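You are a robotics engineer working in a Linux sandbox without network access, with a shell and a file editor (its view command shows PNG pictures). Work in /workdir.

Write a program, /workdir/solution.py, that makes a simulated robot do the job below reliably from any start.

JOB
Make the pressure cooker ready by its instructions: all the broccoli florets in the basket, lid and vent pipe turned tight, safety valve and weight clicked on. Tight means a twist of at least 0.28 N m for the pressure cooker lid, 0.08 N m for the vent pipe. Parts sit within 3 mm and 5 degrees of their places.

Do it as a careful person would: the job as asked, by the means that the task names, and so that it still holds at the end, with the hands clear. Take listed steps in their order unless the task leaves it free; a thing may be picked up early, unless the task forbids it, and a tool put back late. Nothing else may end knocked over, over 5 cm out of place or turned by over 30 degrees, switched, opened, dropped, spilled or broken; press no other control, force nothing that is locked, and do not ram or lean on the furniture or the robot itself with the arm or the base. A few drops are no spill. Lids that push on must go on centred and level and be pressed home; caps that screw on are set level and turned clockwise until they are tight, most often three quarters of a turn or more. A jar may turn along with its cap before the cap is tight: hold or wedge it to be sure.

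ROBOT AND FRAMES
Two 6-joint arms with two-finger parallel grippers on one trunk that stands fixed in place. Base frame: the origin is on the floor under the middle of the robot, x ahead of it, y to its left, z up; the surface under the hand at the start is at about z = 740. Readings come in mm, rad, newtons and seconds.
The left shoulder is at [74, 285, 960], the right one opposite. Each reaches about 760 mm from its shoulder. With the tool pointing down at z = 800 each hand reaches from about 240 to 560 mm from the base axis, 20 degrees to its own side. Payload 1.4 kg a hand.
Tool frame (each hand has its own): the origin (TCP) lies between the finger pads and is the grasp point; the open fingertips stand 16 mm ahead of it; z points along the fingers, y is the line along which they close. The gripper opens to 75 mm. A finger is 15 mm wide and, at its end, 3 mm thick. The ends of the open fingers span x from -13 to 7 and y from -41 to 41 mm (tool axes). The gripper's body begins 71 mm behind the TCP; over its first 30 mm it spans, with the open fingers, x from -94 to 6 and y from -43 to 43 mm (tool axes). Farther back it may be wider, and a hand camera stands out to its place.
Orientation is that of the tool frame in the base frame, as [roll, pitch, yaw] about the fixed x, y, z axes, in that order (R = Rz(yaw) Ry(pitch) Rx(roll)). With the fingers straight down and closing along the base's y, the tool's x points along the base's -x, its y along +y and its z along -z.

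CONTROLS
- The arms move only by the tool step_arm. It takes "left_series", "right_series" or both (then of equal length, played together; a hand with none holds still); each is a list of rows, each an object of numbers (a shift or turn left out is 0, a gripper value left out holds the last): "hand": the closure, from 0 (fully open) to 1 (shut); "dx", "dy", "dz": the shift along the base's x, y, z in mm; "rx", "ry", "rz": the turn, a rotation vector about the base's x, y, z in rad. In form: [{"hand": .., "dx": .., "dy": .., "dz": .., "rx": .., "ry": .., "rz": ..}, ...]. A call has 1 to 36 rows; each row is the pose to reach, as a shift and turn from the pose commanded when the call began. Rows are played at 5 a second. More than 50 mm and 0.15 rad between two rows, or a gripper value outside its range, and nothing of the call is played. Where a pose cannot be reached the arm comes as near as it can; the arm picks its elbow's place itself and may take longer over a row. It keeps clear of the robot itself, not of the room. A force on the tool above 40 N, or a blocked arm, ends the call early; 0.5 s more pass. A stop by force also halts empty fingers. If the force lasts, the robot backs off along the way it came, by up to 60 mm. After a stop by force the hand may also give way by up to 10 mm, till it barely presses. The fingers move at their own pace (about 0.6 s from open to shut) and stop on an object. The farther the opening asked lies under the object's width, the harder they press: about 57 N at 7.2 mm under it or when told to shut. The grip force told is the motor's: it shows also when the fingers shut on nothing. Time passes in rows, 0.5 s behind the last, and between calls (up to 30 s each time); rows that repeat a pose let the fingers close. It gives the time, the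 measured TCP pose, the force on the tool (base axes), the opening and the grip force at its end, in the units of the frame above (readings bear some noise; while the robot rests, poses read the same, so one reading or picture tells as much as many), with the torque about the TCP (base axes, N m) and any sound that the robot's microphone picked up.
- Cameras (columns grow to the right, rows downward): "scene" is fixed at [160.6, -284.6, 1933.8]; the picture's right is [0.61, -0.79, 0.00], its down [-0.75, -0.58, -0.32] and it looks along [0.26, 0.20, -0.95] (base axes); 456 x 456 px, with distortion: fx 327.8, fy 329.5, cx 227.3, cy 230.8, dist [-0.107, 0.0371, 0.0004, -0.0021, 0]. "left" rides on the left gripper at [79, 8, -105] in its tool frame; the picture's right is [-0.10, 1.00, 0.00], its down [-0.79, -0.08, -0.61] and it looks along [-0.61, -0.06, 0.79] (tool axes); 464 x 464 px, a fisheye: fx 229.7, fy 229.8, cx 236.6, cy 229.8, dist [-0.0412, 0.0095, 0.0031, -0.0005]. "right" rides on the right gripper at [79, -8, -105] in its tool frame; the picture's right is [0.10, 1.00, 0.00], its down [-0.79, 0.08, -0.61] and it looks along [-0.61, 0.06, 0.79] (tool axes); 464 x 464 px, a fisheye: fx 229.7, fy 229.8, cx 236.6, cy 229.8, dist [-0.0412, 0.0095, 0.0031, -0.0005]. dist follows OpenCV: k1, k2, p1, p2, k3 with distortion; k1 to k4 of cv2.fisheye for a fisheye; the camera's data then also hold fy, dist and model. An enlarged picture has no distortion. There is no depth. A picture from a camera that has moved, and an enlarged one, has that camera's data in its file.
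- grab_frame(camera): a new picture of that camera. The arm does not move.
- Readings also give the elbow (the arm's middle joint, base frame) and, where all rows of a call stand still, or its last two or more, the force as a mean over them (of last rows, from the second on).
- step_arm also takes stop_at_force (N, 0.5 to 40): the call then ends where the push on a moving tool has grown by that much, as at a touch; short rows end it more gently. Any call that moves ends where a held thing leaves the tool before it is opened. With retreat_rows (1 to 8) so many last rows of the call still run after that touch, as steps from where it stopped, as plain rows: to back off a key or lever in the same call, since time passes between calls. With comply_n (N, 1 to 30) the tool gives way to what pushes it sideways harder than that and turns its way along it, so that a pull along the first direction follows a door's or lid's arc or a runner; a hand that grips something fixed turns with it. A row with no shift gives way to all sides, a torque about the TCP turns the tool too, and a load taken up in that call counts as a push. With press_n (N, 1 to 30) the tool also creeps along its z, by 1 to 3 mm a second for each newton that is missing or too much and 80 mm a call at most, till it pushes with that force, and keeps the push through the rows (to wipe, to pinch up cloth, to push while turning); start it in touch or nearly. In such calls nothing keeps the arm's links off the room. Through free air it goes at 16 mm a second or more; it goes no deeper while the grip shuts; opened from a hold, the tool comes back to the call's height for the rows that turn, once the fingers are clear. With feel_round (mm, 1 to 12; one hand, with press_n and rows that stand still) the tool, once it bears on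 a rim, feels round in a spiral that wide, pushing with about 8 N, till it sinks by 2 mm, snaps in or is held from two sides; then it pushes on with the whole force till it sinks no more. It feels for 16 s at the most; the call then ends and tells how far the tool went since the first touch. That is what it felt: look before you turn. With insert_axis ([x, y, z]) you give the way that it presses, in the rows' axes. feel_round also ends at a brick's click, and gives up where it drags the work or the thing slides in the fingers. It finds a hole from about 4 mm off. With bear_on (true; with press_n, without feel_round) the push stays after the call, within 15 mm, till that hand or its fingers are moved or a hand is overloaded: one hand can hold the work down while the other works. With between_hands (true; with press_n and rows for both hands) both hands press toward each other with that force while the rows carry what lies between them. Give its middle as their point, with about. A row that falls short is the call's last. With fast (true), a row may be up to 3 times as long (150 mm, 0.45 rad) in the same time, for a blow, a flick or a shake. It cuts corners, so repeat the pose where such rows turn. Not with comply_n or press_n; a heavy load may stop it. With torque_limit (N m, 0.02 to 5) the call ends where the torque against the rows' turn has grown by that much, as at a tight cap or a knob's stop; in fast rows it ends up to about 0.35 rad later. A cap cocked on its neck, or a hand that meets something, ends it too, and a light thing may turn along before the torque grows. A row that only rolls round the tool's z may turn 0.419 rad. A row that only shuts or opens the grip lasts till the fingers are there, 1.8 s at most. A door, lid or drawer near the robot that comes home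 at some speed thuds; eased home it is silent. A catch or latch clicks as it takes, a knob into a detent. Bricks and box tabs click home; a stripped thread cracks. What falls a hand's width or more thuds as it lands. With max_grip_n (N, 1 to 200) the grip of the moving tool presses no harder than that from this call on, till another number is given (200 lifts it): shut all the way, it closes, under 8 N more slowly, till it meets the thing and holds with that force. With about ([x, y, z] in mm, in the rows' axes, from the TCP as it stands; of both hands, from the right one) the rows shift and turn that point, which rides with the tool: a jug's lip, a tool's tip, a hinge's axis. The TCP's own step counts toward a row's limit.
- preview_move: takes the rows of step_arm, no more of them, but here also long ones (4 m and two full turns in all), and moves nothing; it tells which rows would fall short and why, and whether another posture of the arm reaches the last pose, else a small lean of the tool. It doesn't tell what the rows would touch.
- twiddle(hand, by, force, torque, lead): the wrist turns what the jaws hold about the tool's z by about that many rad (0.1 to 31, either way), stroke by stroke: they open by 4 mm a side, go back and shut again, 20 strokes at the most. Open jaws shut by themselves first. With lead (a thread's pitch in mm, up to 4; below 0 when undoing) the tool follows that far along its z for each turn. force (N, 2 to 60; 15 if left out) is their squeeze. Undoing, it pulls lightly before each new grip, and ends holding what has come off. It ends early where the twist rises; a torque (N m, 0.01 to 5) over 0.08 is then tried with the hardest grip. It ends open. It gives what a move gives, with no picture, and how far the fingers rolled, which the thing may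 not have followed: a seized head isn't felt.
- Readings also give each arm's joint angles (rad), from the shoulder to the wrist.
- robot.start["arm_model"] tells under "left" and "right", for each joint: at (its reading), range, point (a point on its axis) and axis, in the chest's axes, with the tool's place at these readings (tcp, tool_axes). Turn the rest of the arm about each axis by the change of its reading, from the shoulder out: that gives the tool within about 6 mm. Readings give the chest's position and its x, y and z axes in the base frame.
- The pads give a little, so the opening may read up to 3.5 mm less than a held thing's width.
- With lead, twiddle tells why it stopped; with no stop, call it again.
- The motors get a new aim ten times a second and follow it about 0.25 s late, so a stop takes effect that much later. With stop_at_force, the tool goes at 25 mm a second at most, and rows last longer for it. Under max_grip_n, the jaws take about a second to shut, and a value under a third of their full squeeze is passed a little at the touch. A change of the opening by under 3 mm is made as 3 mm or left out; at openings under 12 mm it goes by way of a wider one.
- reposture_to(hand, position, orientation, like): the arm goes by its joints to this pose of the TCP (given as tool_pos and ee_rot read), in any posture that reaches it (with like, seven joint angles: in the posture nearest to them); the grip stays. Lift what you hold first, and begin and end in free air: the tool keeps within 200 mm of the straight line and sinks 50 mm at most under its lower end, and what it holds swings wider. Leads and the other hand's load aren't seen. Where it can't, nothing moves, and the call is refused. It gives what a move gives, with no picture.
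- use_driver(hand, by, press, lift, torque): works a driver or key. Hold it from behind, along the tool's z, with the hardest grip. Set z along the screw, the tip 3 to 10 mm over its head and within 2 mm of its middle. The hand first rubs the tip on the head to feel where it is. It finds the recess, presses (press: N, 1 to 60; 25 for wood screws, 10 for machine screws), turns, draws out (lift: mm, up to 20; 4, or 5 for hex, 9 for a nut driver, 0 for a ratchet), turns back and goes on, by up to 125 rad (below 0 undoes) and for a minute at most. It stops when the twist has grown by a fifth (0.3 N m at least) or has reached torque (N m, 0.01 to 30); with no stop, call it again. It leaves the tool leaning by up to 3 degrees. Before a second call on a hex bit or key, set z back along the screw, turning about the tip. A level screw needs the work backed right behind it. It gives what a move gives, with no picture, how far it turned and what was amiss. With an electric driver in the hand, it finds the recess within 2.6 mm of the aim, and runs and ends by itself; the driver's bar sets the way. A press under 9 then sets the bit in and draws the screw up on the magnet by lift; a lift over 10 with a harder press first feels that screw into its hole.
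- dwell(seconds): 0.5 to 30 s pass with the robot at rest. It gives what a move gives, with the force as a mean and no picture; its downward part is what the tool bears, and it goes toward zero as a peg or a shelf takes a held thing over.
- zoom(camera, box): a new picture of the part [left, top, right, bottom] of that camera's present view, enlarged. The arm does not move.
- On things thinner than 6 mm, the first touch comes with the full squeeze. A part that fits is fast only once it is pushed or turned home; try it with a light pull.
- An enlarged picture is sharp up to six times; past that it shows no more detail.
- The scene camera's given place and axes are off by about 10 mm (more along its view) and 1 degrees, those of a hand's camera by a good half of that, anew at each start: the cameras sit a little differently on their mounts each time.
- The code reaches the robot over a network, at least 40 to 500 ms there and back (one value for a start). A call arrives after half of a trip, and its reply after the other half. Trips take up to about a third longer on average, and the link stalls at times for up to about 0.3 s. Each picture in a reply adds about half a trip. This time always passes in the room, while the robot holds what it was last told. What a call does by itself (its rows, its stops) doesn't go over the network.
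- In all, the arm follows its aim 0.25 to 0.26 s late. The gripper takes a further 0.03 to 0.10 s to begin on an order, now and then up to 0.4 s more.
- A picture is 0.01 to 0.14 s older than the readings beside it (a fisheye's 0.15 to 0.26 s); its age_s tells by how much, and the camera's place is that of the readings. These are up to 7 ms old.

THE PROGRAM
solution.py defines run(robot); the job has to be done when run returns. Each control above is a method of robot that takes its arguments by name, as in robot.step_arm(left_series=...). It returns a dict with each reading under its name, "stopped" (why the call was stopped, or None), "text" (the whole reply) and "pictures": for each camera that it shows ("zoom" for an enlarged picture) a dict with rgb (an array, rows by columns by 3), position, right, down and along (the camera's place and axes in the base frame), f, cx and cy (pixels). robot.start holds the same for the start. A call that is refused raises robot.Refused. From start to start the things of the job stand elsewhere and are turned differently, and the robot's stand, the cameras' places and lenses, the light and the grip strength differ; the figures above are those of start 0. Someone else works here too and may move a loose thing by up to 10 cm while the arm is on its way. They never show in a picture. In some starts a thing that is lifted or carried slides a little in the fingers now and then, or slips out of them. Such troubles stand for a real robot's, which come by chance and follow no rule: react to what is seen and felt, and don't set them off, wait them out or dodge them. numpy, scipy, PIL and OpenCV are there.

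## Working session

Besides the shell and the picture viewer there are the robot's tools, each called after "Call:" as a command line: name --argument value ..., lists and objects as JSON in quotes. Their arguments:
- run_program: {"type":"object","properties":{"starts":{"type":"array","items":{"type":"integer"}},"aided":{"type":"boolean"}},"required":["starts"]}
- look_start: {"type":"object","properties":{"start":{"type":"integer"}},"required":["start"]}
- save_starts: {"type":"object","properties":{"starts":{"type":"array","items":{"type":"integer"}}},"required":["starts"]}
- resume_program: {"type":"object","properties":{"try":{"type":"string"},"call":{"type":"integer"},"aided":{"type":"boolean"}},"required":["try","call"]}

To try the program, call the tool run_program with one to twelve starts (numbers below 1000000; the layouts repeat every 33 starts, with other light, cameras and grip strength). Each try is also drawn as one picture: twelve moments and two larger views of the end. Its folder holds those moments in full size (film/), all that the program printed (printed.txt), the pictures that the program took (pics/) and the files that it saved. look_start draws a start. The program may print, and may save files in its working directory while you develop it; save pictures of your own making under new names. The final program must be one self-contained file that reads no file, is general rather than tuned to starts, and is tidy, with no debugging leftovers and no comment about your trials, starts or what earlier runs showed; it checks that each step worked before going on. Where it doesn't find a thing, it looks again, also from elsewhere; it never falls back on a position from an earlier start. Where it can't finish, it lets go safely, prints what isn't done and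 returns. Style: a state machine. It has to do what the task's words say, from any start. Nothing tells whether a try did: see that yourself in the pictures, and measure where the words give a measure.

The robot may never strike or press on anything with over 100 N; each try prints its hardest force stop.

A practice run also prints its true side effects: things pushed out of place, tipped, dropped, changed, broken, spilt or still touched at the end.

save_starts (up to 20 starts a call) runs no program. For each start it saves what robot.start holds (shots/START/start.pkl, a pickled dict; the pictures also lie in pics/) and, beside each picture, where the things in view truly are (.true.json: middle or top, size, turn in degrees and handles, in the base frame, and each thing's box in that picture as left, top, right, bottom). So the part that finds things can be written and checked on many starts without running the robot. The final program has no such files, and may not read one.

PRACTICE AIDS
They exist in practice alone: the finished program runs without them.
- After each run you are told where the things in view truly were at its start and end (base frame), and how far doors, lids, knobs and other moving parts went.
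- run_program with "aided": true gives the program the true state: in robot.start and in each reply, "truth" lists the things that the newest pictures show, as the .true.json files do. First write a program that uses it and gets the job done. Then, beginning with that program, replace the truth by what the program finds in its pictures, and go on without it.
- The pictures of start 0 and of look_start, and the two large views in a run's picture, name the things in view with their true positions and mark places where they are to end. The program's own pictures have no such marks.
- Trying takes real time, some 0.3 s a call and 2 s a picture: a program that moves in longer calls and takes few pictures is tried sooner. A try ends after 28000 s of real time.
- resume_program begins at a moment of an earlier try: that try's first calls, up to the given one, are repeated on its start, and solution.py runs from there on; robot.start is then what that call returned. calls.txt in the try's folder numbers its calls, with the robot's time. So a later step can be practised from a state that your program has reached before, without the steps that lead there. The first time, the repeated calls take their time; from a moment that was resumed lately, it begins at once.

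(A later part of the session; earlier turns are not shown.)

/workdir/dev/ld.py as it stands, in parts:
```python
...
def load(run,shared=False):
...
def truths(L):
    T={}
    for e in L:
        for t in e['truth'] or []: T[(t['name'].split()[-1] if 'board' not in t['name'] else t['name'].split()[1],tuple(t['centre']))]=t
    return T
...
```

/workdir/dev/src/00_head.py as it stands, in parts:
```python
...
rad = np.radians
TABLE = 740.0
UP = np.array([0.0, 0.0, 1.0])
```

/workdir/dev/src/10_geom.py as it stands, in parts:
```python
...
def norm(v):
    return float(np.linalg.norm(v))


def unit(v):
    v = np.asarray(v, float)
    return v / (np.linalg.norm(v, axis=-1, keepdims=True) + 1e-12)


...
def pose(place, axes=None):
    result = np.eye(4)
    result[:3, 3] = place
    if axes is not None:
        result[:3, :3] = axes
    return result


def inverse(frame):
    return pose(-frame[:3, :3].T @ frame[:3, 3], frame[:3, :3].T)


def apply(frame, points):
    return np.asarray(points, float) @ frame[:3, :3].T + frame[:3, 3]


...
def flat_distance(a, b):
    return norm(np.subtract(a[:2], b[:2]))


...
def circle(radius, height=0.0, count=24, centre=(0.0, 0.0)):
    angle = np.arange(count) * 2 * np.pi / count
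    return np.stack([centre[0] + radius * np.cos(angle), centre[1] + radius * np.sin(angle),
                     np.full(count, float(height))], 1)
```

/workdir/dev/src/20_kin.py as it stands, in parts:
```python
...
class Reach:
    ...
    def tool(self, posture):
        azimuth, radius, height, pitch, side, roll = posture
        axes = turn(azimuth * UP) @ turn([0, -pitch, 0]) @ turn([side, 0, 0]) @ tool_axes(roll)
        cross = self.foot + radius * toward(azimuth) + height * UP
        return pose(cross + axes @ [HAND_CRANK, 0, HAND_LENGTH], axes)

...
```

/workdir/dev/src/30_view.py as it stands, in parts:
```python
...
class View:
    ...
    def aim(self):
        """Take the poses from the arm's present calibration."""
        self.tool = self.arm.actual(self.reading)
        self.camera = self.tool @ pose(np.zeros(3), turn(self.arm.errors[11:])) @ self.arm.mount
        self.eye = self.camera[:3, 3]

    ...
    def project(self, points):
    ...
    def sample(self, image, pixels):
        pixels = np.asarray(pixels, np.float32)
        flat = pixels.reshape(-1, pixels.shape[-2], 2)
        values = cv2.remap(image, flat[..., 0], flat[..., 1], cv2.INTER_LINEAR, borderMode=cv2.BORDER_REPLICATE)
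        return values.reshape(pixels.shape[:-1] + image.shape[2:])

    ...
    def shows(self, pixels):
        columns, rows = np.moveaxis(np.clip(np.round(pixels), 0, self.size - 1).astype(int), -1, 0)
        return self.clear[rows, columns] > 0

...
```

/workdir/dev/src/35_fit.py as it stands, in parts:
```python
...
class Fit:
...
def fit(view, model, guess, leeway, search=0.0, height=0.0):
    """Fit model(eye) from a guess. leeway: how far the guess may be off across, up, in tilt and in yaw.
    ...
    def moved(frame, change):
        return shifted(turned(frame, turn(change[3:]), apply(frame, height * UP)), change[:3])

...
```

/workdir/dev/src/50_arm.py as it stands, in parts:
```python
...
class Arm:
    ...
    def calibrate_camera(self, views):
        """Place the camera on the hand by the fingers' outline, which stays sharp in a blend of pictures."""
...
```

Call:
run_program --starts '[0,2,3,4,5,6,10,11]' --aided true

```text
start 0: the program ran to its end; ended at 41 s after 33 calls; force stops 0; side effects: none; picture: runs/008_start0/film.png
truly, at the start (base frame, mm): pressure cooker pot middle [632.0, 84.0, 797.0], turned -95.0 degrees; steamer trivet middle [430.0, 215.0, 752.0], turned -81.0 degrees; steamer basket middle [385.0, -190.0, 777.0], turned -90.0 degrees; broccoli floret middle [330.0, 85.0, 768.0], turned -90.0 degrees; broccoli floret middle [265.0, -39.0, 759.0], turned -173.0 degrees; broccoli floret middle [359.0, -73.0, 768.0], turned -64.0 degrees; sealing ring middle [502.0, -374.0, 759.0], turned -96.0 degrees; pressure cooker lid middle [571.0, 404.0, 769.0], turned -68.0 degrees; safety valve middle [292.0, 248.0, 750.0], turned 51.0 degrees; vent pipe middle [304.0, -307.0, 748.0], turned -84.0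 degrees; pressure weight middle [401.0, -542.0, 756.0], turned -161.0 degrees; cream prep board middle [335.0, 10.0, 744.0], turned -90.0 degrees; long drying board middle [502.0, -374.0, 747.0], turned -96.0 degrees; valve holder middle [360.0, 360.0, 744.0], turned -90.0 degrees
truly, at the end (base frame, mm): pressure cooker pot middle [632.0, 84.0, 797.0], turned -95.0 degrees; steamer trivet middle [430.0, 215.0, 752.0], turned -81.0 degrees; steamer basket middle [385.0, -190.0, 777.0], turned -90.0 degrees; broccoli floret middle [330.0, 85.0, 768.0], turned -90.0 degrees; broccoli floret middle [265.0, -39.0, 759.0], turned -173.0 degrees; broccoli floret middle [359.0, -73.0, 768.0], turned -64.0 degrees; sealing ring middle [502.0, -374.0, 759.0], turned -96.0 degrees; pressure cooker lid middle [571.0, 404.0, 769.0], turned -68.0 degrees; safety valve middle [292.0, 248.0, 750.0], turned 51.0 degrees; vent pipe middle [304.0, -307.0, 748.0], turned -84.0 degrees; pressure weight middle [401.0, -542.0, 756.0], turned -161.0 degrees; valve holder middle [360.0, 360.0, 744.0], turned -90.0 degrees; long drying board middle [502.0, -374.0, 747.0], turned -96.0 degrees; cream prep board middle [335.0, 10.0, 744.0], turned -90.0 degrees
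{'left': (array([ 272.7,   28.9, 1000.6]), array([ 59.9, 300. , 960.1])), 'right': (array([ 318.7, -232.5, 1000.6]), array([  59.9, -300. ,  960.1]))}

start 2: the program ran to its end; ended at 45 s after 33 calls; force stops 0; side effects: none; picture: runs/008_start2/film.png
truly, at the start (base frame, mm): pressure cooker pot middle [629.0, 102.0, 797.0], turned -87.0 degrees; steamer trivet middle [443.0, 353.0, 752.0], turned -79.0 degrees; steamer basket middle [404.0, -78.0, 777.0], turned -93.0 degrees; broccoli floret middle [380.0, 235.0, 768.0], turned -90.0 degrees; broccoli floret middle [380.0, 160.0, 769.0], turned -90.0 degrees; broccoli floret middle [380.0, 85.0, 768.0], turned -90.0 degrees; sealing ring middle [628.0, -197.0, 759.0], turned -92.0 degrees; pressure cooker lid middle [745.0, 379.0, 769.0], turned -98.0 degrees; safety valve middle [362.0, 582.0, 750.0], turned -175.0 degrees; vent pipe middle [361.0, -196.0, 748.0], turned -21.0 degrees; pressure weight middle [448.0, -274.0, 756.0], turned 107.0 degrees; valve holder middle [410.0, 510.0, 744.0], turned -90.0 degrees; cream prep board middle [385.0, 160.0, 744.0], turned -90.0 degrees
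truly, at the end (base frame, mm): pressure cooker pot middle [629.0, 102.0, 797.0], turned -87.0 degrees; steamer trivet middle [443.0, 353.0, 752.0], turned -79.0 degrees; steamer basket middle [404.0, -78.0, 777.0], turned -93.0 degrees; broccoli floret middle [380.0, 235.0, 768.0], turned -90.0 degrees; broccoli floret middle [380.0, 160.0, 769.0], turned -90.0 degrees; broccoli floret middle [380.0, 85.0, 768.0], turned -90.0 degrees; sealing ring middle [628.0, -197.0, 759.0], turned -92.0 degrees; pressure cooker lid middle [745.0, 379.0, 769.0], turned -98.0 degrees; safety valve middle [362.0, 582.0, 750.0], turned -175.0 degrees; vent pipe middle [361.0, -196.0, 748.0], turned -21.0 degrees; pressure weight middle [448.0, -274.0, 756.0], turned 107.0 degrees; valve holder middle [410.0, 510.0, 744.0], turned -90.0 degrees; cream prep board middle [385.0, 160.0, 744.0], turned -90.0 degrees
{'left': (array([ 241.4,  484.2, 1000.3]), array([ 59.9, 300. , 960.2])), 'right': (array([ 260.1,  -84. , 1000.8]), array([  59.9, -300. ,  960.2]))}

start 3: the program ran to its end; ended at 45 s after 33 calls; force stops 0; side effects: none; picture: runs/008_start3/film.png
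truly, at the start (base frame, mm): pressure cooker pot middle [520.0, 160.0, 797.0], turned -90.0 degrees; steamer trivet middle [417.0, 362.0, 752.0], turned -73.0 degrees; steamer basket middle [362.0, -50.0, 777.0], turned -89.0 degrees; broccoli floret middle [330.0, 235.0, 768.0], turned -90.0 degrees; broccoli floret middle [330.0, 160.0, 769.0], turned -90.0 degrees; broccoli floret middle [313.0, 81.0, 768.0], turned -159.0 degrees; sealing ring middle [557.0, -228.0, 759.0], turned -83.0 degrees; pressure cooker lid middle [668.0, 444.0, 769.0], turned -66.0 degrees; safety valve middle [494.0, 583.0, 750.0], turned 83.0 degrees; vent pipe middle [505.0, -37.0, 748.0], turned -71.0 degrees; pressure weight middle [388.0, -223.0, 756.0], turned 3.0 degrees; valve holder middle [360.0, 510.0, 744.0], turned -90.0 degrees; cream prep board middle [335.0, 160.0, 744.0], turned -90.0 degrees; long drying board middle [557.0, -228.0, 747.0], turned -83.0 degrees
truly, at the end (base frame, mm): pressure cooker pot middle [520.0, 160.0, 797.0], turned -90.0 degrees; steamer trivet middle [417.0, 362.0, 752.0], turned -73.0 degrees; steamer basket middle [362.0, -50.0, 777.0], turned -89.0 degrees; broccoli floret middle [330.0, 235.0, 768.0], turned -90.0 degrees; broccoli floret middle [330.0, 160.0, 769.0], turned -90.0 degrees; broccoli floret middle [313.0, 81.0, 768.0], turned -159.0 degrees; sealing ring middle [557.0, -228.0, 759.0], turned -83.0 degrees; pressure cooker lid middle [668.0, 444.0, 769.0], turned -66.0 degrees; safety valve middle [494.0, 583.0, 750.0], turned 83.0 degrees; vent pipe middle [505.0, -37.0, 748.0], turned -71.0 degrees; pressure weight middle [388.0, -223.0, 756.0], turned 3.0 degrees; valve holder middle [360.0, 510.0, 744.0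], turned -90.0 degrees; long drying board middle [557.0, -228.0, 747.0], turned -83.0 degrees; cream prep board middle [335.0, 160.0, 744.0], turned -90.0 degrees
{'left': (array([229.3, 493.3, 999.2]), array([ 60. , 300.1, 959.9])), 'right': (array([ 269.2,  -43.8, 1000. ]), array([  60. , -299.9,  959.9]))}

start 4: the program ran to its end; ended at 55 s after 33 calls; force stops 0; side effects: none; picture: runs/008_start4/film.png
truly, at the start (base frame, mm): pressure cooker pot middle [520.0, 60.0, 797.0], turned -90.0 degrees; steamer trivet middle [377.0, 272.0, 752.0], turned -78.0 degrees; steamer basket middle [373.0, -147.0, 777.0], turned -89.0 degrees; broccoli floret middle [330.0, 135.0, 768.0], turned -90.0 degrees; broccoli floret middle [276.0, 70.0, 764.0], turned 106.0 degrees; broccoli floret middle [345.0, -25.0, 768.0], turned -169.0 degrees; sealing ring middle [586.0, -204.0, 759.0], turned -75.0 degrees; pressure cooker lid middle [720.0, 348.0, 769.0], turned 140.0 degrees; safety valve middle [522.0, 322.0, 750.0], turned 68.0 degrees; vent pipe middle [405.0, -336.0, 748.0], turned -108.0 degrees; pressure weight middle [353.0, -319.0, 756.0], turned 45.0 degrees; cream prep board middle [335.0, 60.0, 744.0], turned -90.0 degrees; long drying board middle [586.0, -204.0, 747.0], turned -75.0 degrees; valve holder middle [360.0, 410.0, 744.0], turned -90.0 degrees
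truly, at the end (base frame, mm): pressure cooker pot middle [520.0, 60.0, 797.0], turned -90.0 degrees; steamer trivet middle [377.0, 272.0, 752.0], turned -78.0 degrees; steamer basket middle [373.0, -147.0, 777.0], turned -89.0 degrees; broccoli floret middle [330.0, 135.0, 768.0], turned -90.0 degrees; broccoli floret middle [276.0, 70.0, 764.0], turned 106.0 degrees; broccoli floret middle [345.0, -25.0, 768.0], turned -169.0 degrees; sealing ring middle [586.0, -204.0, 759.0], turned -75.0 degrees; pressure cooker lid middle [720.0, 348.0, 769.0], turned 140.0 degrees; safety valve middle [522.0, 322.0, 750.0], turned 68.0 degrees; vent pipe middle [405.0, -336.0, 748.0], turned -108.0 degrees; pressure weight middle [353.0, -319.0, 756.0], turned 45.0 degrees; valve holder middle [360.0, 410.0, 744.0], turned -90.0 degrees; long drying board middle [586.0, -204.0, 747.0], turned -75.0 degrees
{'left': (array([ 259.6,   85.6, 1027.9]), array([ 59.9, 300. , 959.9])), 'right': (array([ 286.1, -171.8, 1021.8]), array([  59.9, -300. ,  959.9]))}

start 5: the program ran to its end; ended at 43 s after 33 calls; force stops 0; side effects: none; picture: runs/008_start5/film.png
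truly, at the start (base frame, mm): pressure cooker pot middle [562.0, 63.0, 797.0], turned -93.0 degrees; steamer trivet middle [380.0, 260.0, 752.0], turned -70.0 degrees; steamer basket middle [385.0, -140.0, 777.0], turned -90.0 degrees; broccoli floret middle [330.0, 135.0, 768.0], turned -90.0 degrees; broccoli floret middle [330.0, 60.0, 769.0], turned -90.0 degrees; broccoli floret middle [300.0, -15.0, 767.0], turned -26.0 degrees; sealing ring middle [518.0, -307.0, 759.0], turned -98.0 degrees; pressure cooker lid middle [540.0, 392.0, 769.0], turned -47.0 degrees; safety valve middle [313.0, 466.0, 750.0], turned 87.0 degrees; vent pipe middle [360.0, -265.0, 748.0], turned 21.0 degrees; pressure weight middle [343.0, -316.0, 756.0], turned -169.0 degrees; cream prep board middle [335.0, 60.0, 744.0], turned -90.0 degrees; long drying board middle [518.0, -307.0, 747.0], turned -98.0 degrees; valve holder middle [360.0, 410.0, 744.0], turned -90.0 degrees
truly, at the end (base frame, mm): pressure cooker pot middle [562.0, 63.0, 797.0], turned -93.0 degrees; steamer trivet middle [380.0, 260.0, 752.0], turned -70.0 degrees; steamer basket middle [385.0, -140.0, 777.0], turned -90.0 degrees; broccoli floret middle [330.0, 135.0, 768.0], turned -90.0 degrees; broccoli floret middle [330.0, 60.0, 769.0], turned -90.0 degrees; broccoli floret middle [300.0, -15.0, 767.0], turned -26.0 degrees; sealing ring middle [518.0, -307.0, 759.0], turned -98.0 degrees; pressure cooker lid middle [540.0, 392.0, 769.0], turned -47.0 degrees; safety valve middle [313.0, 466.0, 750.0], turned 87.0 degrees; vent pipe middle [360.0, -265.0, 748.0], turned 21.0 degrees; pressure weight middle [343.0, -316.0, 756.0], turned -169.0 degrees; valve holder middle [360.0, 410.0, 744.0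], turned -90.0 degrees; long drying board middle [518.0, -307.0, 747.0], turned -98.0 degrees
{'left': (array([ 300.5,  145.4, 1029.1]), array([ 60., 300., 960.])), 'right': (array([ 313.4, -116.3,  999.3]), array([  60., -300.,  960.]))}

start 6: the program ran to its end; ended at 40 s after 33 calls; force stops 0; side effects: none; picture: runs/008_start6/film.png
truly, at the start (base frame, mm): pressure cooker pot middle [626.0, 8.0, 797.0], turned -95.0 degrees; steamer trivet middle [469.0, 339.0, 752.0], turned -180.0 degrees; steamer basket middle [435.0, -90.0, 777.0], turned -90.0 degrees; broccoli floret middle [379.0, 182.0, 768.0], turned -76.0 degrees; broccoli floret middle [398.0, 109.0, 769.0], turned -76.0 degrees; broccoli floret middle [416.0, 37.0, 768.0], turned -76.0 degrees; sealing ring middle [567.0, -273.0, 759.0], turned -105.0 degrees; pressure cooker lid middle [754.0, 295.0, 769.0], turned -107.0 degrees; safety valve middle [580.0, 349.0, 750.0], turned 143.0 degrees; vent pipe middle [390.0, -226.0, 748.0], turned 68.0 degrees; pressure weight middle [419.0, -361.0, 756.0], turned 45.0 degrees; cream prep board middle [402.0, 111.0, 744.0], turned -76.0 degrees; long drying board middle [567.0, -273.0, 747.0], turned -105.0 degrees; valve holder middle [410.0, 460.0, 744.0], turned -90.0 degrees
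truly, at the end (base frame, mm): pressure cooker pot middle [626.0, 8.0, 797.0], turned -95.0 degrees; steamer trivet middle [469.0, 339.0, 752.0], turned -180.0 degrees; steamer basket middle [435.0, -90.0, 777.0], turned -90.0 degrees; broccoli floret middle [379.0, 182.0, 768.0], turned -76.0 degrees; broccoli floret middle [398.0, 109.0, 769.0], turned -76.0 degrees; broccoli floret middle [416.0, 37.0, 768.0], turned -76.0 degrees; sealing ring middle [567.0, -273.0, 759.0], turned -105.0 degrees; pressure cooker lid middle [754.0, 295.0, 769.0], turned -107.0 degrees; safety valve middle [580.0, 349.0, 750.0], turned 143.0 degrees; vent pipe middle [390.0, -226.0, 748.0], turned 68.0 degrees; pressure weight middle [419.0, -361.0, 756.0], turned 45.0 degrees; valve holder middle [410.0, 460.0, 744.0], turned -90.0 degrees; long drying board middle [567.0, -273.0, 747.0], turned -105.0 degrees
{'left': (array([ 307.9,  128. , 1000.8]), array([ 60. , 300.2, 960. ])), 'right': (array([ 306.4, -132.9, 1000.7]), array([  60. , -299.8,  960. ]))}

start 10: the program ran to its end; ended at 61 s after 33 calls; force stops 0; side effects: none; picture: runs/008_start10/film.png
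truly, at the start (base frame, mm): pressure cooker pot middle [478.0, 98.0, 797.0], turned 178.0 degrees; steamer trivet middle [325.0, 311.0, 752.0], turned -71.0 degrees; steamer basket middle [297.0, -121.0, 777.0], turned -94.0 degrees; broccoli floret middle [271.0, 182.0, 768.0], turned -90.0 degrees; broccoli floret middle [272.0, 107.0, 769.0], turned -90.0 degrees; broccoli floret middle [272.0, 32.0, 768.0], turned -90.0 degrees; sealing ring middle [513.0, -219.0, 759.0], turned -76.0 degrees; pressure cooker lid middle [543.0, 340.0, 769.0], turned -70.0 degrees; safety valve middle [227.0, 453.0, 750.0], turned -38.0 degrees; vent pipe middle [338.0, -234.0, 748.0], turned -5.0 degrees; pressure weight middle [333.0, -318.0, 756.0], turned -5.0 degrees; cream prep board middle [276.0, 107.0, 744.0], turned -90.0 degrees; long drying board middle [513.0, -219.0, 747.0], turned -76.0 degrees; valve holder middle [310.0, 460.0, 744.0], turned -90.0 degrees
truly, at the end (base frame, mm): pressure cooker pot middle [478.0, 98.0, 797.0], turned 178.0 degrees; steamer trivet middle [325.0, 311.0, 752.0], turned -71.0 degrees; steamer basket middle [297.0, -121.0, 777.0], turned -94.0 degrees; broccoli floret middle [271.0, 182.0, 768.0], turned -90.0 degrees; broccoli floret middle [272.0, 107.0, 769.0], turned -90.0 degrees; broccoli floret middle [272.0, 32.0, 768.0], turned -90.0 degrees; sealing ring middle [513.0, -219.0, 759.0], turned -76.0 degrees; pressure cooker lid middle [543.0, 340.0, 769.0], turned -70.0 degrees; safety valve middle [227.0, 453.0, 750.0], turned -38.0 degrees; vent pipe middle [338.0, -234.0, 748.0], turned -5.0 degrees; pressure weight middle [333.0, -318.0, 756.0], turned -5.0 degrees; valve holder middle [310.0, 460.0, 744.0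], turned -90.0 degrees; long drying board middle [513.0, -219.0, 747.0], turned -76.0 degrees; cream prep board middle [276.0, 107.0, 744.0], turned -90.0 degrees
{'left': (array([ 307.3,  129.8, 1000.7]), array([ 59.7, 300.2, 960. ])), 'right': (array([ 256.6,  -95.5, 1000.4]), array([  59.7, -299.8,  960. ]))}

start 11: the program ran to its end; ended at 55 s after 33 calls; force stops 0; side effects: none; picture: runs/008_start11/film.png
truly, at the start (base frame, mm): pressure cooker pot middle [620.0, 60.0, 797.0], turned -90.0 degrees; steamer trivet middle [554.0, 275.0, 752.0], turned -93.0 degrees; steamer basket middle [474.0, -146.0, 777.0], turned -90.0 degrees; broccoli floret middle [430.0, 135.0, 768.0], turned -90.0 degrees; broccoli floret middle [430.0, 60.0, 769.0], turned -90.0 degrees; broccoli floret middle [430.0, -15.0, 768.0], turned -90.0 degrees; sealing ring middle [653.0, -333.0, 759.0], turned -84.0 degrees; pressure cooker lid middle [790.0, 476.0, 769.0], turned 52.0 degrees; safety valve middle [513.0, 461.0, 750.0], turned 28.0 degrees; vent pipe middle [445.0, -260.0, 748.0], turned 116.0 degrees; pressure weight middle [456.0, -341.0, 756.0], turned -167.0 degrees; valve holder middle [460.0, 410.0, 744.0], turned -90.0 degrees
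truly, at the end (base frame, mm): pressure cooker pot middle [620.0, 60.0, 797.0], turned -90.0 degrees; steamer trivet middle [554.0, 275.0, 752.0], turned -93.0 degrees; steamer basket middle [474.0, -146.0, 777.0], turned -90.0 degrees; broccoli floret middle [430.0, 135.0, 768.0], turned -90.0 degrees; broccoli floret middle [430.0, 60.0, 769.0], turned -90.0 degrees; broccoli floret middle [430.0, -15.0, 768.0], turned -90.0 degrees; sealing ring middle [653.0, -333.0, 759.0], turned -84.0 degrees; pressure cooker lid middle [790.0, 476.0, 769.0], turned 52.0 degrees; safety valve middle [513.0, 461.0, 750.0], turned 28.0 degrees; vent pipe middle [445.0, -260.0, 748.0], turned 116.0 degrees; pressure weight middle [456.0, -341.0, 756.0], turned -167.0 degrees; valve holder middle [460.0, 410.0, 744.0], turned -90.0 degrees
{'left': (array([269. , 453.2, 998.6]), array([ 60. , 300.1, 960. ])), 'right': (array([ 252.4, -471.1,  998.9]), array([  60. , -299.9,  960. ]))}
```

```bash
cd /workdir && cat > dev/src/55_calib.py <<'E'


# ---------------------------------------------------------------- calibrating the arms on what they see

ERROR_SPREAD = np.r_[rad([0.4, 0.5, 0.7, 0.7, 1.3, 2.0, 2.0, 4.0]), 4.0, 4.0, 4.0, rad([0.4, 0.4, 0.4])]


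class Calibration:
    """Finds both arms' errors from sightings of things that stand upright on the table and have not moved."""

    def __init__(self, arms):
        self.arms, self.sightings, self.marks = list(arms), [], {}

    def add(self, view, frame, thing, level):
        """The thing was seen at this frame; its foot is known to be at that level."""
        local = inverse(view.camera) @ frame
        point = apply(frame, thing.pivot * UP)
        self.marks.setdefault(thing.mark, point[:2].copy())
        self.sightings.append((view, apply(local, thing.pivot * UP), local[:3, 2], thing.mark, level + thing.pivot,
                               thing.radius > 50))

    def solve(self, rounds=2):
        marks = list(self.marks)
        size = 28 + 2 * len(marks)
        for _ in range(rounds):
            prior = np.r_[np.tile(ERROR_SPREAD, 2), np.full(2 * len(marks), 1000.0)] ** -2
            normal = np.diag(prior)
            pull = -prior * np.r_[self.arms[0].errors, self.arms[1].errors, np.zeros(2 * len(marks))]
            for view, local_point, local_axis, mark, height, wide in self.sightings:
                view.aim()
                point, axis = apply(view.camera, local_point), view.camera[:3, :3] @ local_axis
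                hinges = view.arm.hinges(view.reading) + [(view.tool[:3, 3], one) for one in view.tool[:3, :3].T]
                origins, axes = (np.array(part) for part in zip(*hinges))
                turns = np.vstack([np.cross(axes, point - origins).T, np.cross(axes, UP).T[:2]])
                slope = np.zeros((5, size))
                first = 14 * self.arms.index(view.arm)
                slope[:, first:first + 14] = np.hstack([turns[:, :8], np.eye(5)[:, :3], turns[:, 8:]])
                first = 28 + 2 * marks.index(mark)
                slope[:2, first:first + 2] = -np.eye(2)
                sight, distance = unit(point - view.eye), norm(point - view.eye)
                along = np.outer(sight, sight)
                weight = np.eye(5) / (0.01 + distance / 30000 if wide else 0.05)
                weight[:3, :3] = (np.eye(3) - along) / (0.5 + (distance / 280) ** 2) + along / (1 + (distance / 150) ** 2)
                miss = weight @ np.r_[self.marks[mark] - point[:2], height - point[2], -axis[:2]]
                slope = weight @ slope
                trust = 1 / (1 + miss @ miss / 30)
                normal += trust * slope.T @ slope
                pull += trust * slope.T @ miss
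            change = np.linalg.solve(normal, pull)
            for index, arm in enumerate(self.arms):
                arm.errors = arm.errors + change[14 * index:14 * index + 14]
            for index, mark in enumerate(marks):
                self.marks[mark] = self.marks[mark] + change[28 + 2 * index:30 + 2 * index]
        for view, *_ in self.sightings:
            view.aim()
E
cat > tmp/t7.py <<'E'
import sys; sys.path.insert(0,'dev')
from geo import *
import time
class Thing:
    def __init__(s,name,edges,radius,pivot,rr,base=0): s.name,s.edges,s.radius,s.pivot,s.rr,s.mark,s.base=name,edges,radius,pivot,rr,name,base
TH=[Thing('pot',pot_edges,92,112,90),Thing('lid',lid_edges,97,14,97),Thing('basket',basket_edges,73,40,72),Thing('trivet',trivet_edges,73,23,70.5),Thing('ring',ring_edges,87,4.5,82.5,15)]
CELL=3.0
GRID=np.stack(np.meshgrid(np.arange(150,1000,CELL),np.arange(-750,850,CELL),indexing='ij'),-1)
def plan_view(v,height):
    X=np.concatenate([GRID,np.full(GRID.shape[:2]+(1,),height)],-1); u=v.project(X)
    return v.sample(v.sharp,u), v.shows(u)&(np.linalg.norm(X-v.eye,axis=-1)<2.6*(v.eye[2]-height))
def round_places(v,th,count=3):
    im,ok=plan_view(v,TABLE+th.base+th.pivot)
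    g=cv2.Sobel(im,cv2.CV_32F,0,1)+1j*cv2.Sobel(im,cv2.CV_32F,1,0)
    g=(g*g).sum(2)/((np.abs(g)**2).sum(2)+1.0)*ok
    n=int(th.rr*1.2/CELL); o=np.arange(-n,n+1)*CELL; o=o[:,None]+1j*o
    best=0
    for k in (.93,1,1.07):
        K=np.exp(-.5*((np.abs(o)-k*th.rr)/3)**2); K=K/K.sum()*np.exp(2j*np.angle(o))
        best=np.maximum(best,cv2.filter2D(g.real,-1,K.real,borderType=0)+cv2.filter2D(g.imag,-1,K.imag,borderType=0))
    tops=np.argwhere((best==ndimage.maximum_filter(best,15))&(best>.12))
    tops=sorted(tops,key=lambda t:-best[tuple(t)])[:count]
    return [(np.r_[GRID[tuple(t)],TABLE+th.base],best[tuple(t)]) for t in tops]
def prep(run):
    L=load(run,True); arms={e['side']:e['arm'] for e in L}
    for s,a in arms.items():
        m0=a.mount; ok=a.calibrate_camera([e['v'] for e in L if e['side']==s and e['tag']=='tips']); print(s,ok,(a.mount@inverse(m0))[:3,3],end=' ')
    V=[e['v'] for e in L if e['tag']=='survey']
    for v in V: v.aim()
    print()
    return L,arms,V,{k[0]:np.array(t['centre']) for k,t in truths(L).items()}
if __name__=='__main__':
  for k in map(int,sys.argv[1:]):
    L,arms,V,T=prep('008_start%d'%k)
    t0=time.time()
    for th in TH:
        out=[]
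        for i,v in enumerate(V):
            for p,s in round_places(v,th):
                F=fit(v,th.edges,pose(p),(18,18,.05,.01),12,th.pivot)
                if F.seen<.5 or F.score<.4: continue
                near=min(T,key=lambda n:flat_distance(T[n],F.place))
                c=np.median(v.sample(v.sharp,v.project(apply(F.frame,circle(th.rr*.6,th.pivot))))@[[1,0],[-1,1],[0,-1]],0)
                out.append('%d:%s%s %.2f/%.2f dz%d c%.2f'%(i,'' if near==th.name else '!'+near,'%d'%flat_distance(T[near],F.place),s,F.score,F.place[2]-p[2],c.sum()))
        print(' ',th.name,' | '.join(out))
    print(time.time()-t0)
E
python3 tmp/t7.py 0 11 10
```

```text
left True [ 1.73 -0.04 -1.07] right True [ 8.66  0.28 -3.36] 
  pot 0:15 0.43/0.61 dz-9 c0.36 | 1:12 0.54/0.62 dz-10 c0.27 | 2:19 0.49/0.61 dz-7 c0.26 | 4:24 0.45/0.69 dz-7 c0.29 | 5:11 0.43/0.71 dz5 c0.21 | 6:5 0.56/0.67 dz-8 c0.21 | 7:11 0.52/0.67 dz-19 c0.21 | 7:!trivet33 0.27/0.53 dz-2 c0.20 | 8:11 0.71/0.71 dz-9 c0.21
  lid 0:6 0.66/0.78 dz-16 c0.22 | 1:5 0.63/0.76 dz-10 c0.26 | 1:!ring51 0.48/0.74 dz-18 c0.92 | 2:11 0.56/0.62 dz-8 c0.25 | 3:13 0.44/0.71 dz-6 c0.27 | 4:!pot91 0.56/0.46 dz16 c0.28 | 4:14 0.52/0.78 dz-11 c0.25 | 5:!ring47 0.71/0.72 dz-24 c0.89 | 6:!ring39 0.72/0.72 dz-23 c0.84 | 6:15 0.56/0.77 dz-8 c0.20 | 7:!pot130 0.76/0.41 dz6 c0.21 | 7:!ring29 0.67/0.68 dz-30 c0.81 | 7:50 0.42/0.76 dz-6 c0.19 | 8:!ring33 0.49/0.68 dz-25 c0.89 | 9:!ring24 0.67/0.68 dz-30 c0.77
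  basket 0:!trivet13 0.67/0.65 dz-16 c0.70 | 0:!lid77 0.55/0.54 dz29 c0.22 | 0:21 0.35/0.72 dz2 c0.33 | 1:!trivet4 0.67/0.63 dz-22 c0.77 | 1:!lid53 0.55/0.49 dz23 c0.24 | 1:!ring78 0.51/0.63 dz16 c0.91 | 2:!lid18 0.66/0.54 dz-10 c0.26 | 2:!trivet12 0.63/0.65 dz-14 c0.83 | 3:!lid15 0.56/0.47 dz-9 c0.27 | 3:!trivet11 0.36/0.64 dz-8 c0.79 | 4:!trivet15 0.65/0.62 dz-16 c0.71 | 4:!lid78 0.42/0.56 dz20 c0.26 | 5:!ring51 0.77/0.70 dz49 c0.89 | 5:7 0.75/0.62 dz5 c0.25 | 6:!ring33 0.79/0.62 dz39 c0.85 | 6:10 0.76/0.64 dz0 c0.23 | 6:!lid107 0.54/0.55 dz13 c0.19 | 7:!ring43 0.77/0.62 dz39 c0.80 | 7:10 0.72/0.60 dz-4 c0.25 | 8:3 0.75/0.65 dz-2 c0.24 | 8:!ring41 0.55/0.56 dz26 c0.88 | 9:!ring23 0.78/0.55 dz41 c0.76 | 9:11 0.70/0.63 dz0 c0.24
  trivet 0:8 0.67/0.71 dz-9 c0.70 | 0:!lid19 0.50/0.46 dz0 c0.20 | 0:!basket30 0.35/0.53 dz0 c0.34 | 1:3 0.66/0.79 dz-7 c0.77 | 1:!lid10 0.55/0.47 dz-2 c0.21 | 1:!ring36 0.49/0.53 dz5 c0.94 | 2:!lid14 0.67/0.52 dz-3 c0.26 | 2:11 0.62/0.74 dz-5 c0.83 | 3:!lid11 0.57/0.50 dz0 c0.26 | 3:12 0.35/0.56 dz-1 c0.81 | 4:10 0.65/0.69 dz-9 c0.72 | 4:!lid23 0.38/0.45 dz0 c0.25 | 5:!basket9 0.76/0.67 dz16 c0.25 | 5:!ring21 0.67/0.54 dz29 c0.86 | 6:!basket9 0.77/0.73 dz14 c0.24 | 6:!ring12 0.65/0.48 dz27 c0.84 | 6:13 0.53/0.62 dz-7 c0.69 | 7:!basket8 0.73/0.75 dz10 c0.24 | 7:!ring21 0.72/0.47 dz25 c0.82 | 7:!pot124 0.46/0.41 dz3 c0.21 | 8:!basket2 0.75/0.66 dz13 c0.24 | 8:!ring16 0.55/0.45 dz19 c0.85 | 9:!basket7 0.69/0.68 dz11 c0.24 | 9:!ring15 0.65/0.45 dz38 c0.78
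  ring 0:!lid43 0.66/0.40 dz15 c0.18 | 1:27 0.49/0.65 dz3 c0.94 | 2:!trivet43 0.45/0.67 dz-57 c0.83 | 3:!trivet30 0.35/0.44 dz-13 c0.70 | 4:!lid43 0.51/0.42 dz8 c0.25 | 4:!trivet21 0.36/0.69 dz-66 c0.71 | 5:!basket43 0.77/0.42 dz-42 c0.25 | 5:14 0.76/0.77 dz5 c0.89 | 6:!basket27 0.78/0.40 dz-40 c0.24 | 6:10 0.78/0.79 dz4 c0.84 | 7:4 0.76/0.81 dz0 c0.81 | 7:!basket25 0.69/0.42 dz-48 c0.24 | 8:!basket23 0.75/0.42 dz-45 c0.24 | 8:4 0.55/0.74 dz4 c0.87 | 9:6 0.77/0.82 dz1 c0.77 | 9:!basket27 0.67/0.44 dz-44 c0.24
7.4540135860443115
left True [ 12.42   2.42 -15.49] right True [ 0.    1.23 -1.38] 
  pot 0:39 0.36/0.70 dz-30 c0.24 | 1:18 0.37/0.63 dz-19 c0.17 | 1:!basket110 0.28/0.45 dz-9 c0.68 | 2:17 0.51/0.68 dz7 c0.16 | 4:43 0.35/0.63 dz-9 c0.19 | 4:!basket68 0.22/0.46 dz-6 c0.70 | 6:21 0.65/0.74 dz15 c0.25 | 7:22 0.60/0.77 dz14 c0.24 | 8:19 0.77/0.77 dz16 c0.24
  lid 0:102 0.40/0.58 dz-17 c0.18 | 0:!ring62 0.28/0.40 dz-6 c0.69 | 1:!ring53 0.41/0.73 dz-19 c0.83 | 2:27 0.36/0.71 dz-18 c0.18 | 3:24 0.47/0.72 dz-27 c0.16 | 4:!pot62 0.52/0.47 dz8 c0.17 | 4:!ring32 0.33/0.55 dz-5 c0.74 | 4:!ring15 0.30/0.60 dz-17 c0.80 | 5:!ring41 0.61/0.75 dz-36 c0.88 | 6:!ring50 0.73/0.71 dz-18 c0.87 | 7:!ring53 0.70/0.71 dz-11 c0.82 | 7:!basket46 0.44/0.41 dz5 c0.29 | 8:!ring29 0.48/0.70 dz-7 c0.88 | 9:!ring47 0.75/0.70 dz-20 c0.79 | 9:!basket50 0.46/0.42 dz-11 c0.28
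  basket 0:!valve113 0.51/0.64 dz11 c0.18 | 0:!ring118 0.46/0.64 dz0 c0.81 | 0:36 0.36/0.66 dz-8 c0.23 | 1:!valve130 0.53/0.67 dz15 c0.18 | 1:12 0.47/0.70 dz2 c0.20 | 1:!ring52 0.47/0.51 dz6 c0.82 | 2:!trivet17 0.55/0.68 dz-15 c0.66 | 2:!lid118 0.37/0.63 dz18 c0.19 | 3:!lid113 0.52/0.55 dz21 c0.16 | 3:!trivet9 0.51/0.66 dz-13 c0.77 | 4:7 0.64/0.70 dz-9 c0.23 | 4:!ring88 0.52/0.75 dz8 c0.87 | 5:!ring87 0.73/0.73 dz35 c0.89 | 5:23 0.67/0.67 dz2 c0.29 | 6:!ring59 0.75/0.71 dz42 c0.87 | 6:18 0.72/0.64 dz7 c0.29 | 6:!trivet9 0.40/0.70 dz13 c0.78 | 7:!ring56 0.69/0.68 dz52 c0.82 | 7:10 0.69/0.64 dz12 c0.31 | 7:!trivet7 0.37/0.67 dz9 c0.77 | 8:17 0.75/0.65 dz5 c0.27 | 8:!ring30 0.51/0.58 dz7 c0.92 | 9:!ring41 0.73/0.69 dz47 c0.78 | 9:10 0.70/0.63 dz13 c0.29
  trivet 0:45 0.51/0.71 dz-30 c0.58 | 0:!lid138 0.49/0.48 dz9 c0.18 | 0:!ring88 0.45/0.48 dz2 c0.81 | 1:22 0.56/0.78 dz-28 c0.53 | 1:!lid122 0.52/0.46 dz3 c0.19 | 1:!basket19 0.46/0.53 dz13 c0.20 | 2:19 0.54/0.73 dz-8 c0.65 | 2:!lid39 0.33/0.54 dz-7 c0.19 | 3:!lid37 0.62/0.58 dz-13 c0.17 | 3:7 0.51/0.62 dz-9 c0.76 | 4:!basket6 0.65/0.61 dz4 c0.23 | 4:32 0.55/0.70 dz-27 c0.58 | 4:!ring56 0.51/0.50 dz-1 c0.87 | 5:!ring55 0.72/0.51 dz18 c0.88 | 5:!basket24 0.68/0.58 dz15 c0.29 | 5:!ring207 0.35/0.46 dz4 c0.34 | 6:!basket18 0.71/0.72 dz23 c0.29 | 6:!ring30 0.61/0.53 dz27 c0.88 | 6:57 0.39/0.58 dz3 c0.79 | 7:!basket13 0.67/0.70 dz26 c0.30 | 7:57 0.37/0.60 dz0 c0.77 | 8:!basket18 0.75/0.67 dz21 c0.27 | 8:!ring21 0.48/0.47 dz15 c0.92 | 9:!basket14 0.69/0.67 dz24 c0.29 | 9:!ring25 0.51/0.58 dz43 c0.79 | 9:!ring17 0.47/0.55 dz33 c0.79
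  ring 0:73 0.41/0.63 dz-5 c0.85 | 1:5 0.45/0.68 dz-3 c0.85 | 2:!trivet67 0.38/0.66 dz-58 c0.66 | 3:!trivet20 0.35/0.47 dz-18 c0.76 | 4:35 0.48/0.73 dz-6 c0.85 | 5:26 0.72/0.77 dz-7 c0.88 | 5:!basket57 0.66/0.41 dz-42 c0.29 | 6:20 0.75/0.80 dz7 c0.88 | 6:!basket55 0.72/0.43 dz-29 c0.28 | 6:!trivet105 0.39/0.61 dz-17 c0.79 | 7:14 0.70/0.80 dz14 c0.81 | 7:!basket63 0.68/0.41 dz-26 c0.30 | 7:!trivet72 0.36/0.53 dz-2 c0.76 | 8:!basket42 0.76/0.42 dz-35 c0.27 | 8:19 0.51/0.74 dz5 c0.92 | 9:13 0.76/0.83 dz9 c0.79 | 9:!basket61 0.70/0.43 dz-28 c0.29
6.955098867416382
left True [-0.43 -5.13  1.22] right True [-0.94  0.27  3.17] 
  pot 0:6 0.50/0.61 dz-8 c0.14 | 1:9 0.54/0.55 dz-1 c0.14 | 2:1 0.35/0.52 dz5 c0.13 | 4:8 0.62/0.64 dz-6 c0.15 | 5:13 0.63/0.59 dz-20 c0.16 | 6:11 0.49/0.56 dz-17 c0.15 | 7:13 0.39/0.63 dz-12 c0.15 | 8:28 0.42/0.62 dz-1 c0.16
  lid 0:12 0.53/0.71 dz-17 c0.07 | 0:!basket38 0.32/0.40 dz0 c0.23 | 1:!ring55 0.59/0.73 dz-15 c0.81 | 1:7 0.55/0.68 dz-11 c0.08 | 2:6 0.56/0.65 dz-2 c0.07 | 3:3 0.44/0.73 dz-2 c0.16 | 4:9 0.51/0.73 dz-14 c0.10 | 4:!ring22 0.43/0.70 dz-4 c0.81 | 5:!ring27 0.46/0.70 dz-44 c0.69 | 6:!ring14 0.44/0.69 dz-41 c0.69 | 7:!ring17 0.46/0.68 dz-41 c0.66 | 8:!ring13 0.44/0.68 dz-43 c0.76 | 9:!ring16 0.47/0.69 dz-40 c0.68
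  basket 0:8 0.63/0.68 dz5 c0.17 | 0:!trivet14 0.58/0.60 dz-21 c0.62 | 0:!lid74 0.54/0.50 dz27 c0.09 | 1:!ring54 0.62/0.58 dz26 c0.79 | 1:!lid51 0.59/0.46 dz27 c0.08 | 2:!lid6 0.70/0.55 dz-8 c0.05 | 2:!trivet8 0.49/0.61 dz-15 c0.64 | 3:!trivet4 0.53/0.61 dz-12 c0.68 | 4:!trivet14 0.55/0.61 dz-15 c0.56 | 4:!ring41 0.47/0.57 dz13 c0.81 | 4:!lid67 0.47/0.41 dz23 c0.10 | 5:16 0.77/0.60 dz0 c0.18 | 5:!ring58 0.76/0.67 dz31 c0.69 | 6:!ring46 0.78/0.58 dz24 c0.69 | 7:!ring56 0.76/0.62 dz29 c0.66 | 7:10 0.58/0.63 dz0 c0.19 | 8:13 0.76/0.58 dz3 c0.17 | 8:!ring51 0.73/0.57 dz29 c0.75 | 9:!ring47 0.69/0.61 dz31 c0.69 | 9:13 0.59/0.72 dz9 c0.20
  trivet 0:!basket8 0.63/0.54 dz18 c0.18 | 0:11 0.60/0.71 dz-12 c0.62 | 0:!lid18 0.53/0.46 dz-7 c0.10 | 1:!lid10 0.60/0.41 dz-4 c0.07 | 1:!ring13 0.56/0.45 dz4 c0.80 | 2:!lid5 0.69/0.48 dz0 c0.05 | 2:9 0.49/0.79 dz-3 c0.64 | 3:8 0.53/0.65 dz-5 c0.68 | 4:10 0.57/0.66 dz-10 c0.56 | 4:!ring5 0.45/0.45 dz6 c0.79 | 5:!basket14 0.77/0.61 dz11 c0.19 | 5:!ring37 0.75/0.49 dz16 c0.71 | 6:!ring33 0.79/0.46 dz18 c0.68 | 7:!ring36 0.75/0.49 dz16 c0.66 | 7:!basket11 0.61/0.62 dz12 c0.19 | 8:!basket13 0.77/0.68 dz15 c0.17 | 8:!ring36 0.73/0.40 dz20 c0.76 | 9:!ring30 0.69/0.42 dz17 c0.69 | 9:!basket9 0.60/0.55 dz16 c0.20
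  ring 1:7 0.60/0.69 dz7 c0.81 | 2:!trivet25 0.35/0.60 dz-51 c0.63 | 3:!trivet40 0.41/0.72 dz-61 c0.68 | 4:3 0.46/0.69 dz4 c0.79 | 5:15 0.75/0.78 dz-11 c0.70 | 5:!basket6 0.73/0.44 dz-47 c0.19 | 6:11 0.78/0.81 dz-11 c0.70 | 7:13 0.75/0.81 dz-9 c0.66 | 8:!basket14 0.75/0.41 dz-41 c0.17 | 8:15 0.72/0.77 dz-10 c0.77 | 9:10 0.69/0.80 dz-8 c0.70
7.739519119262695
```

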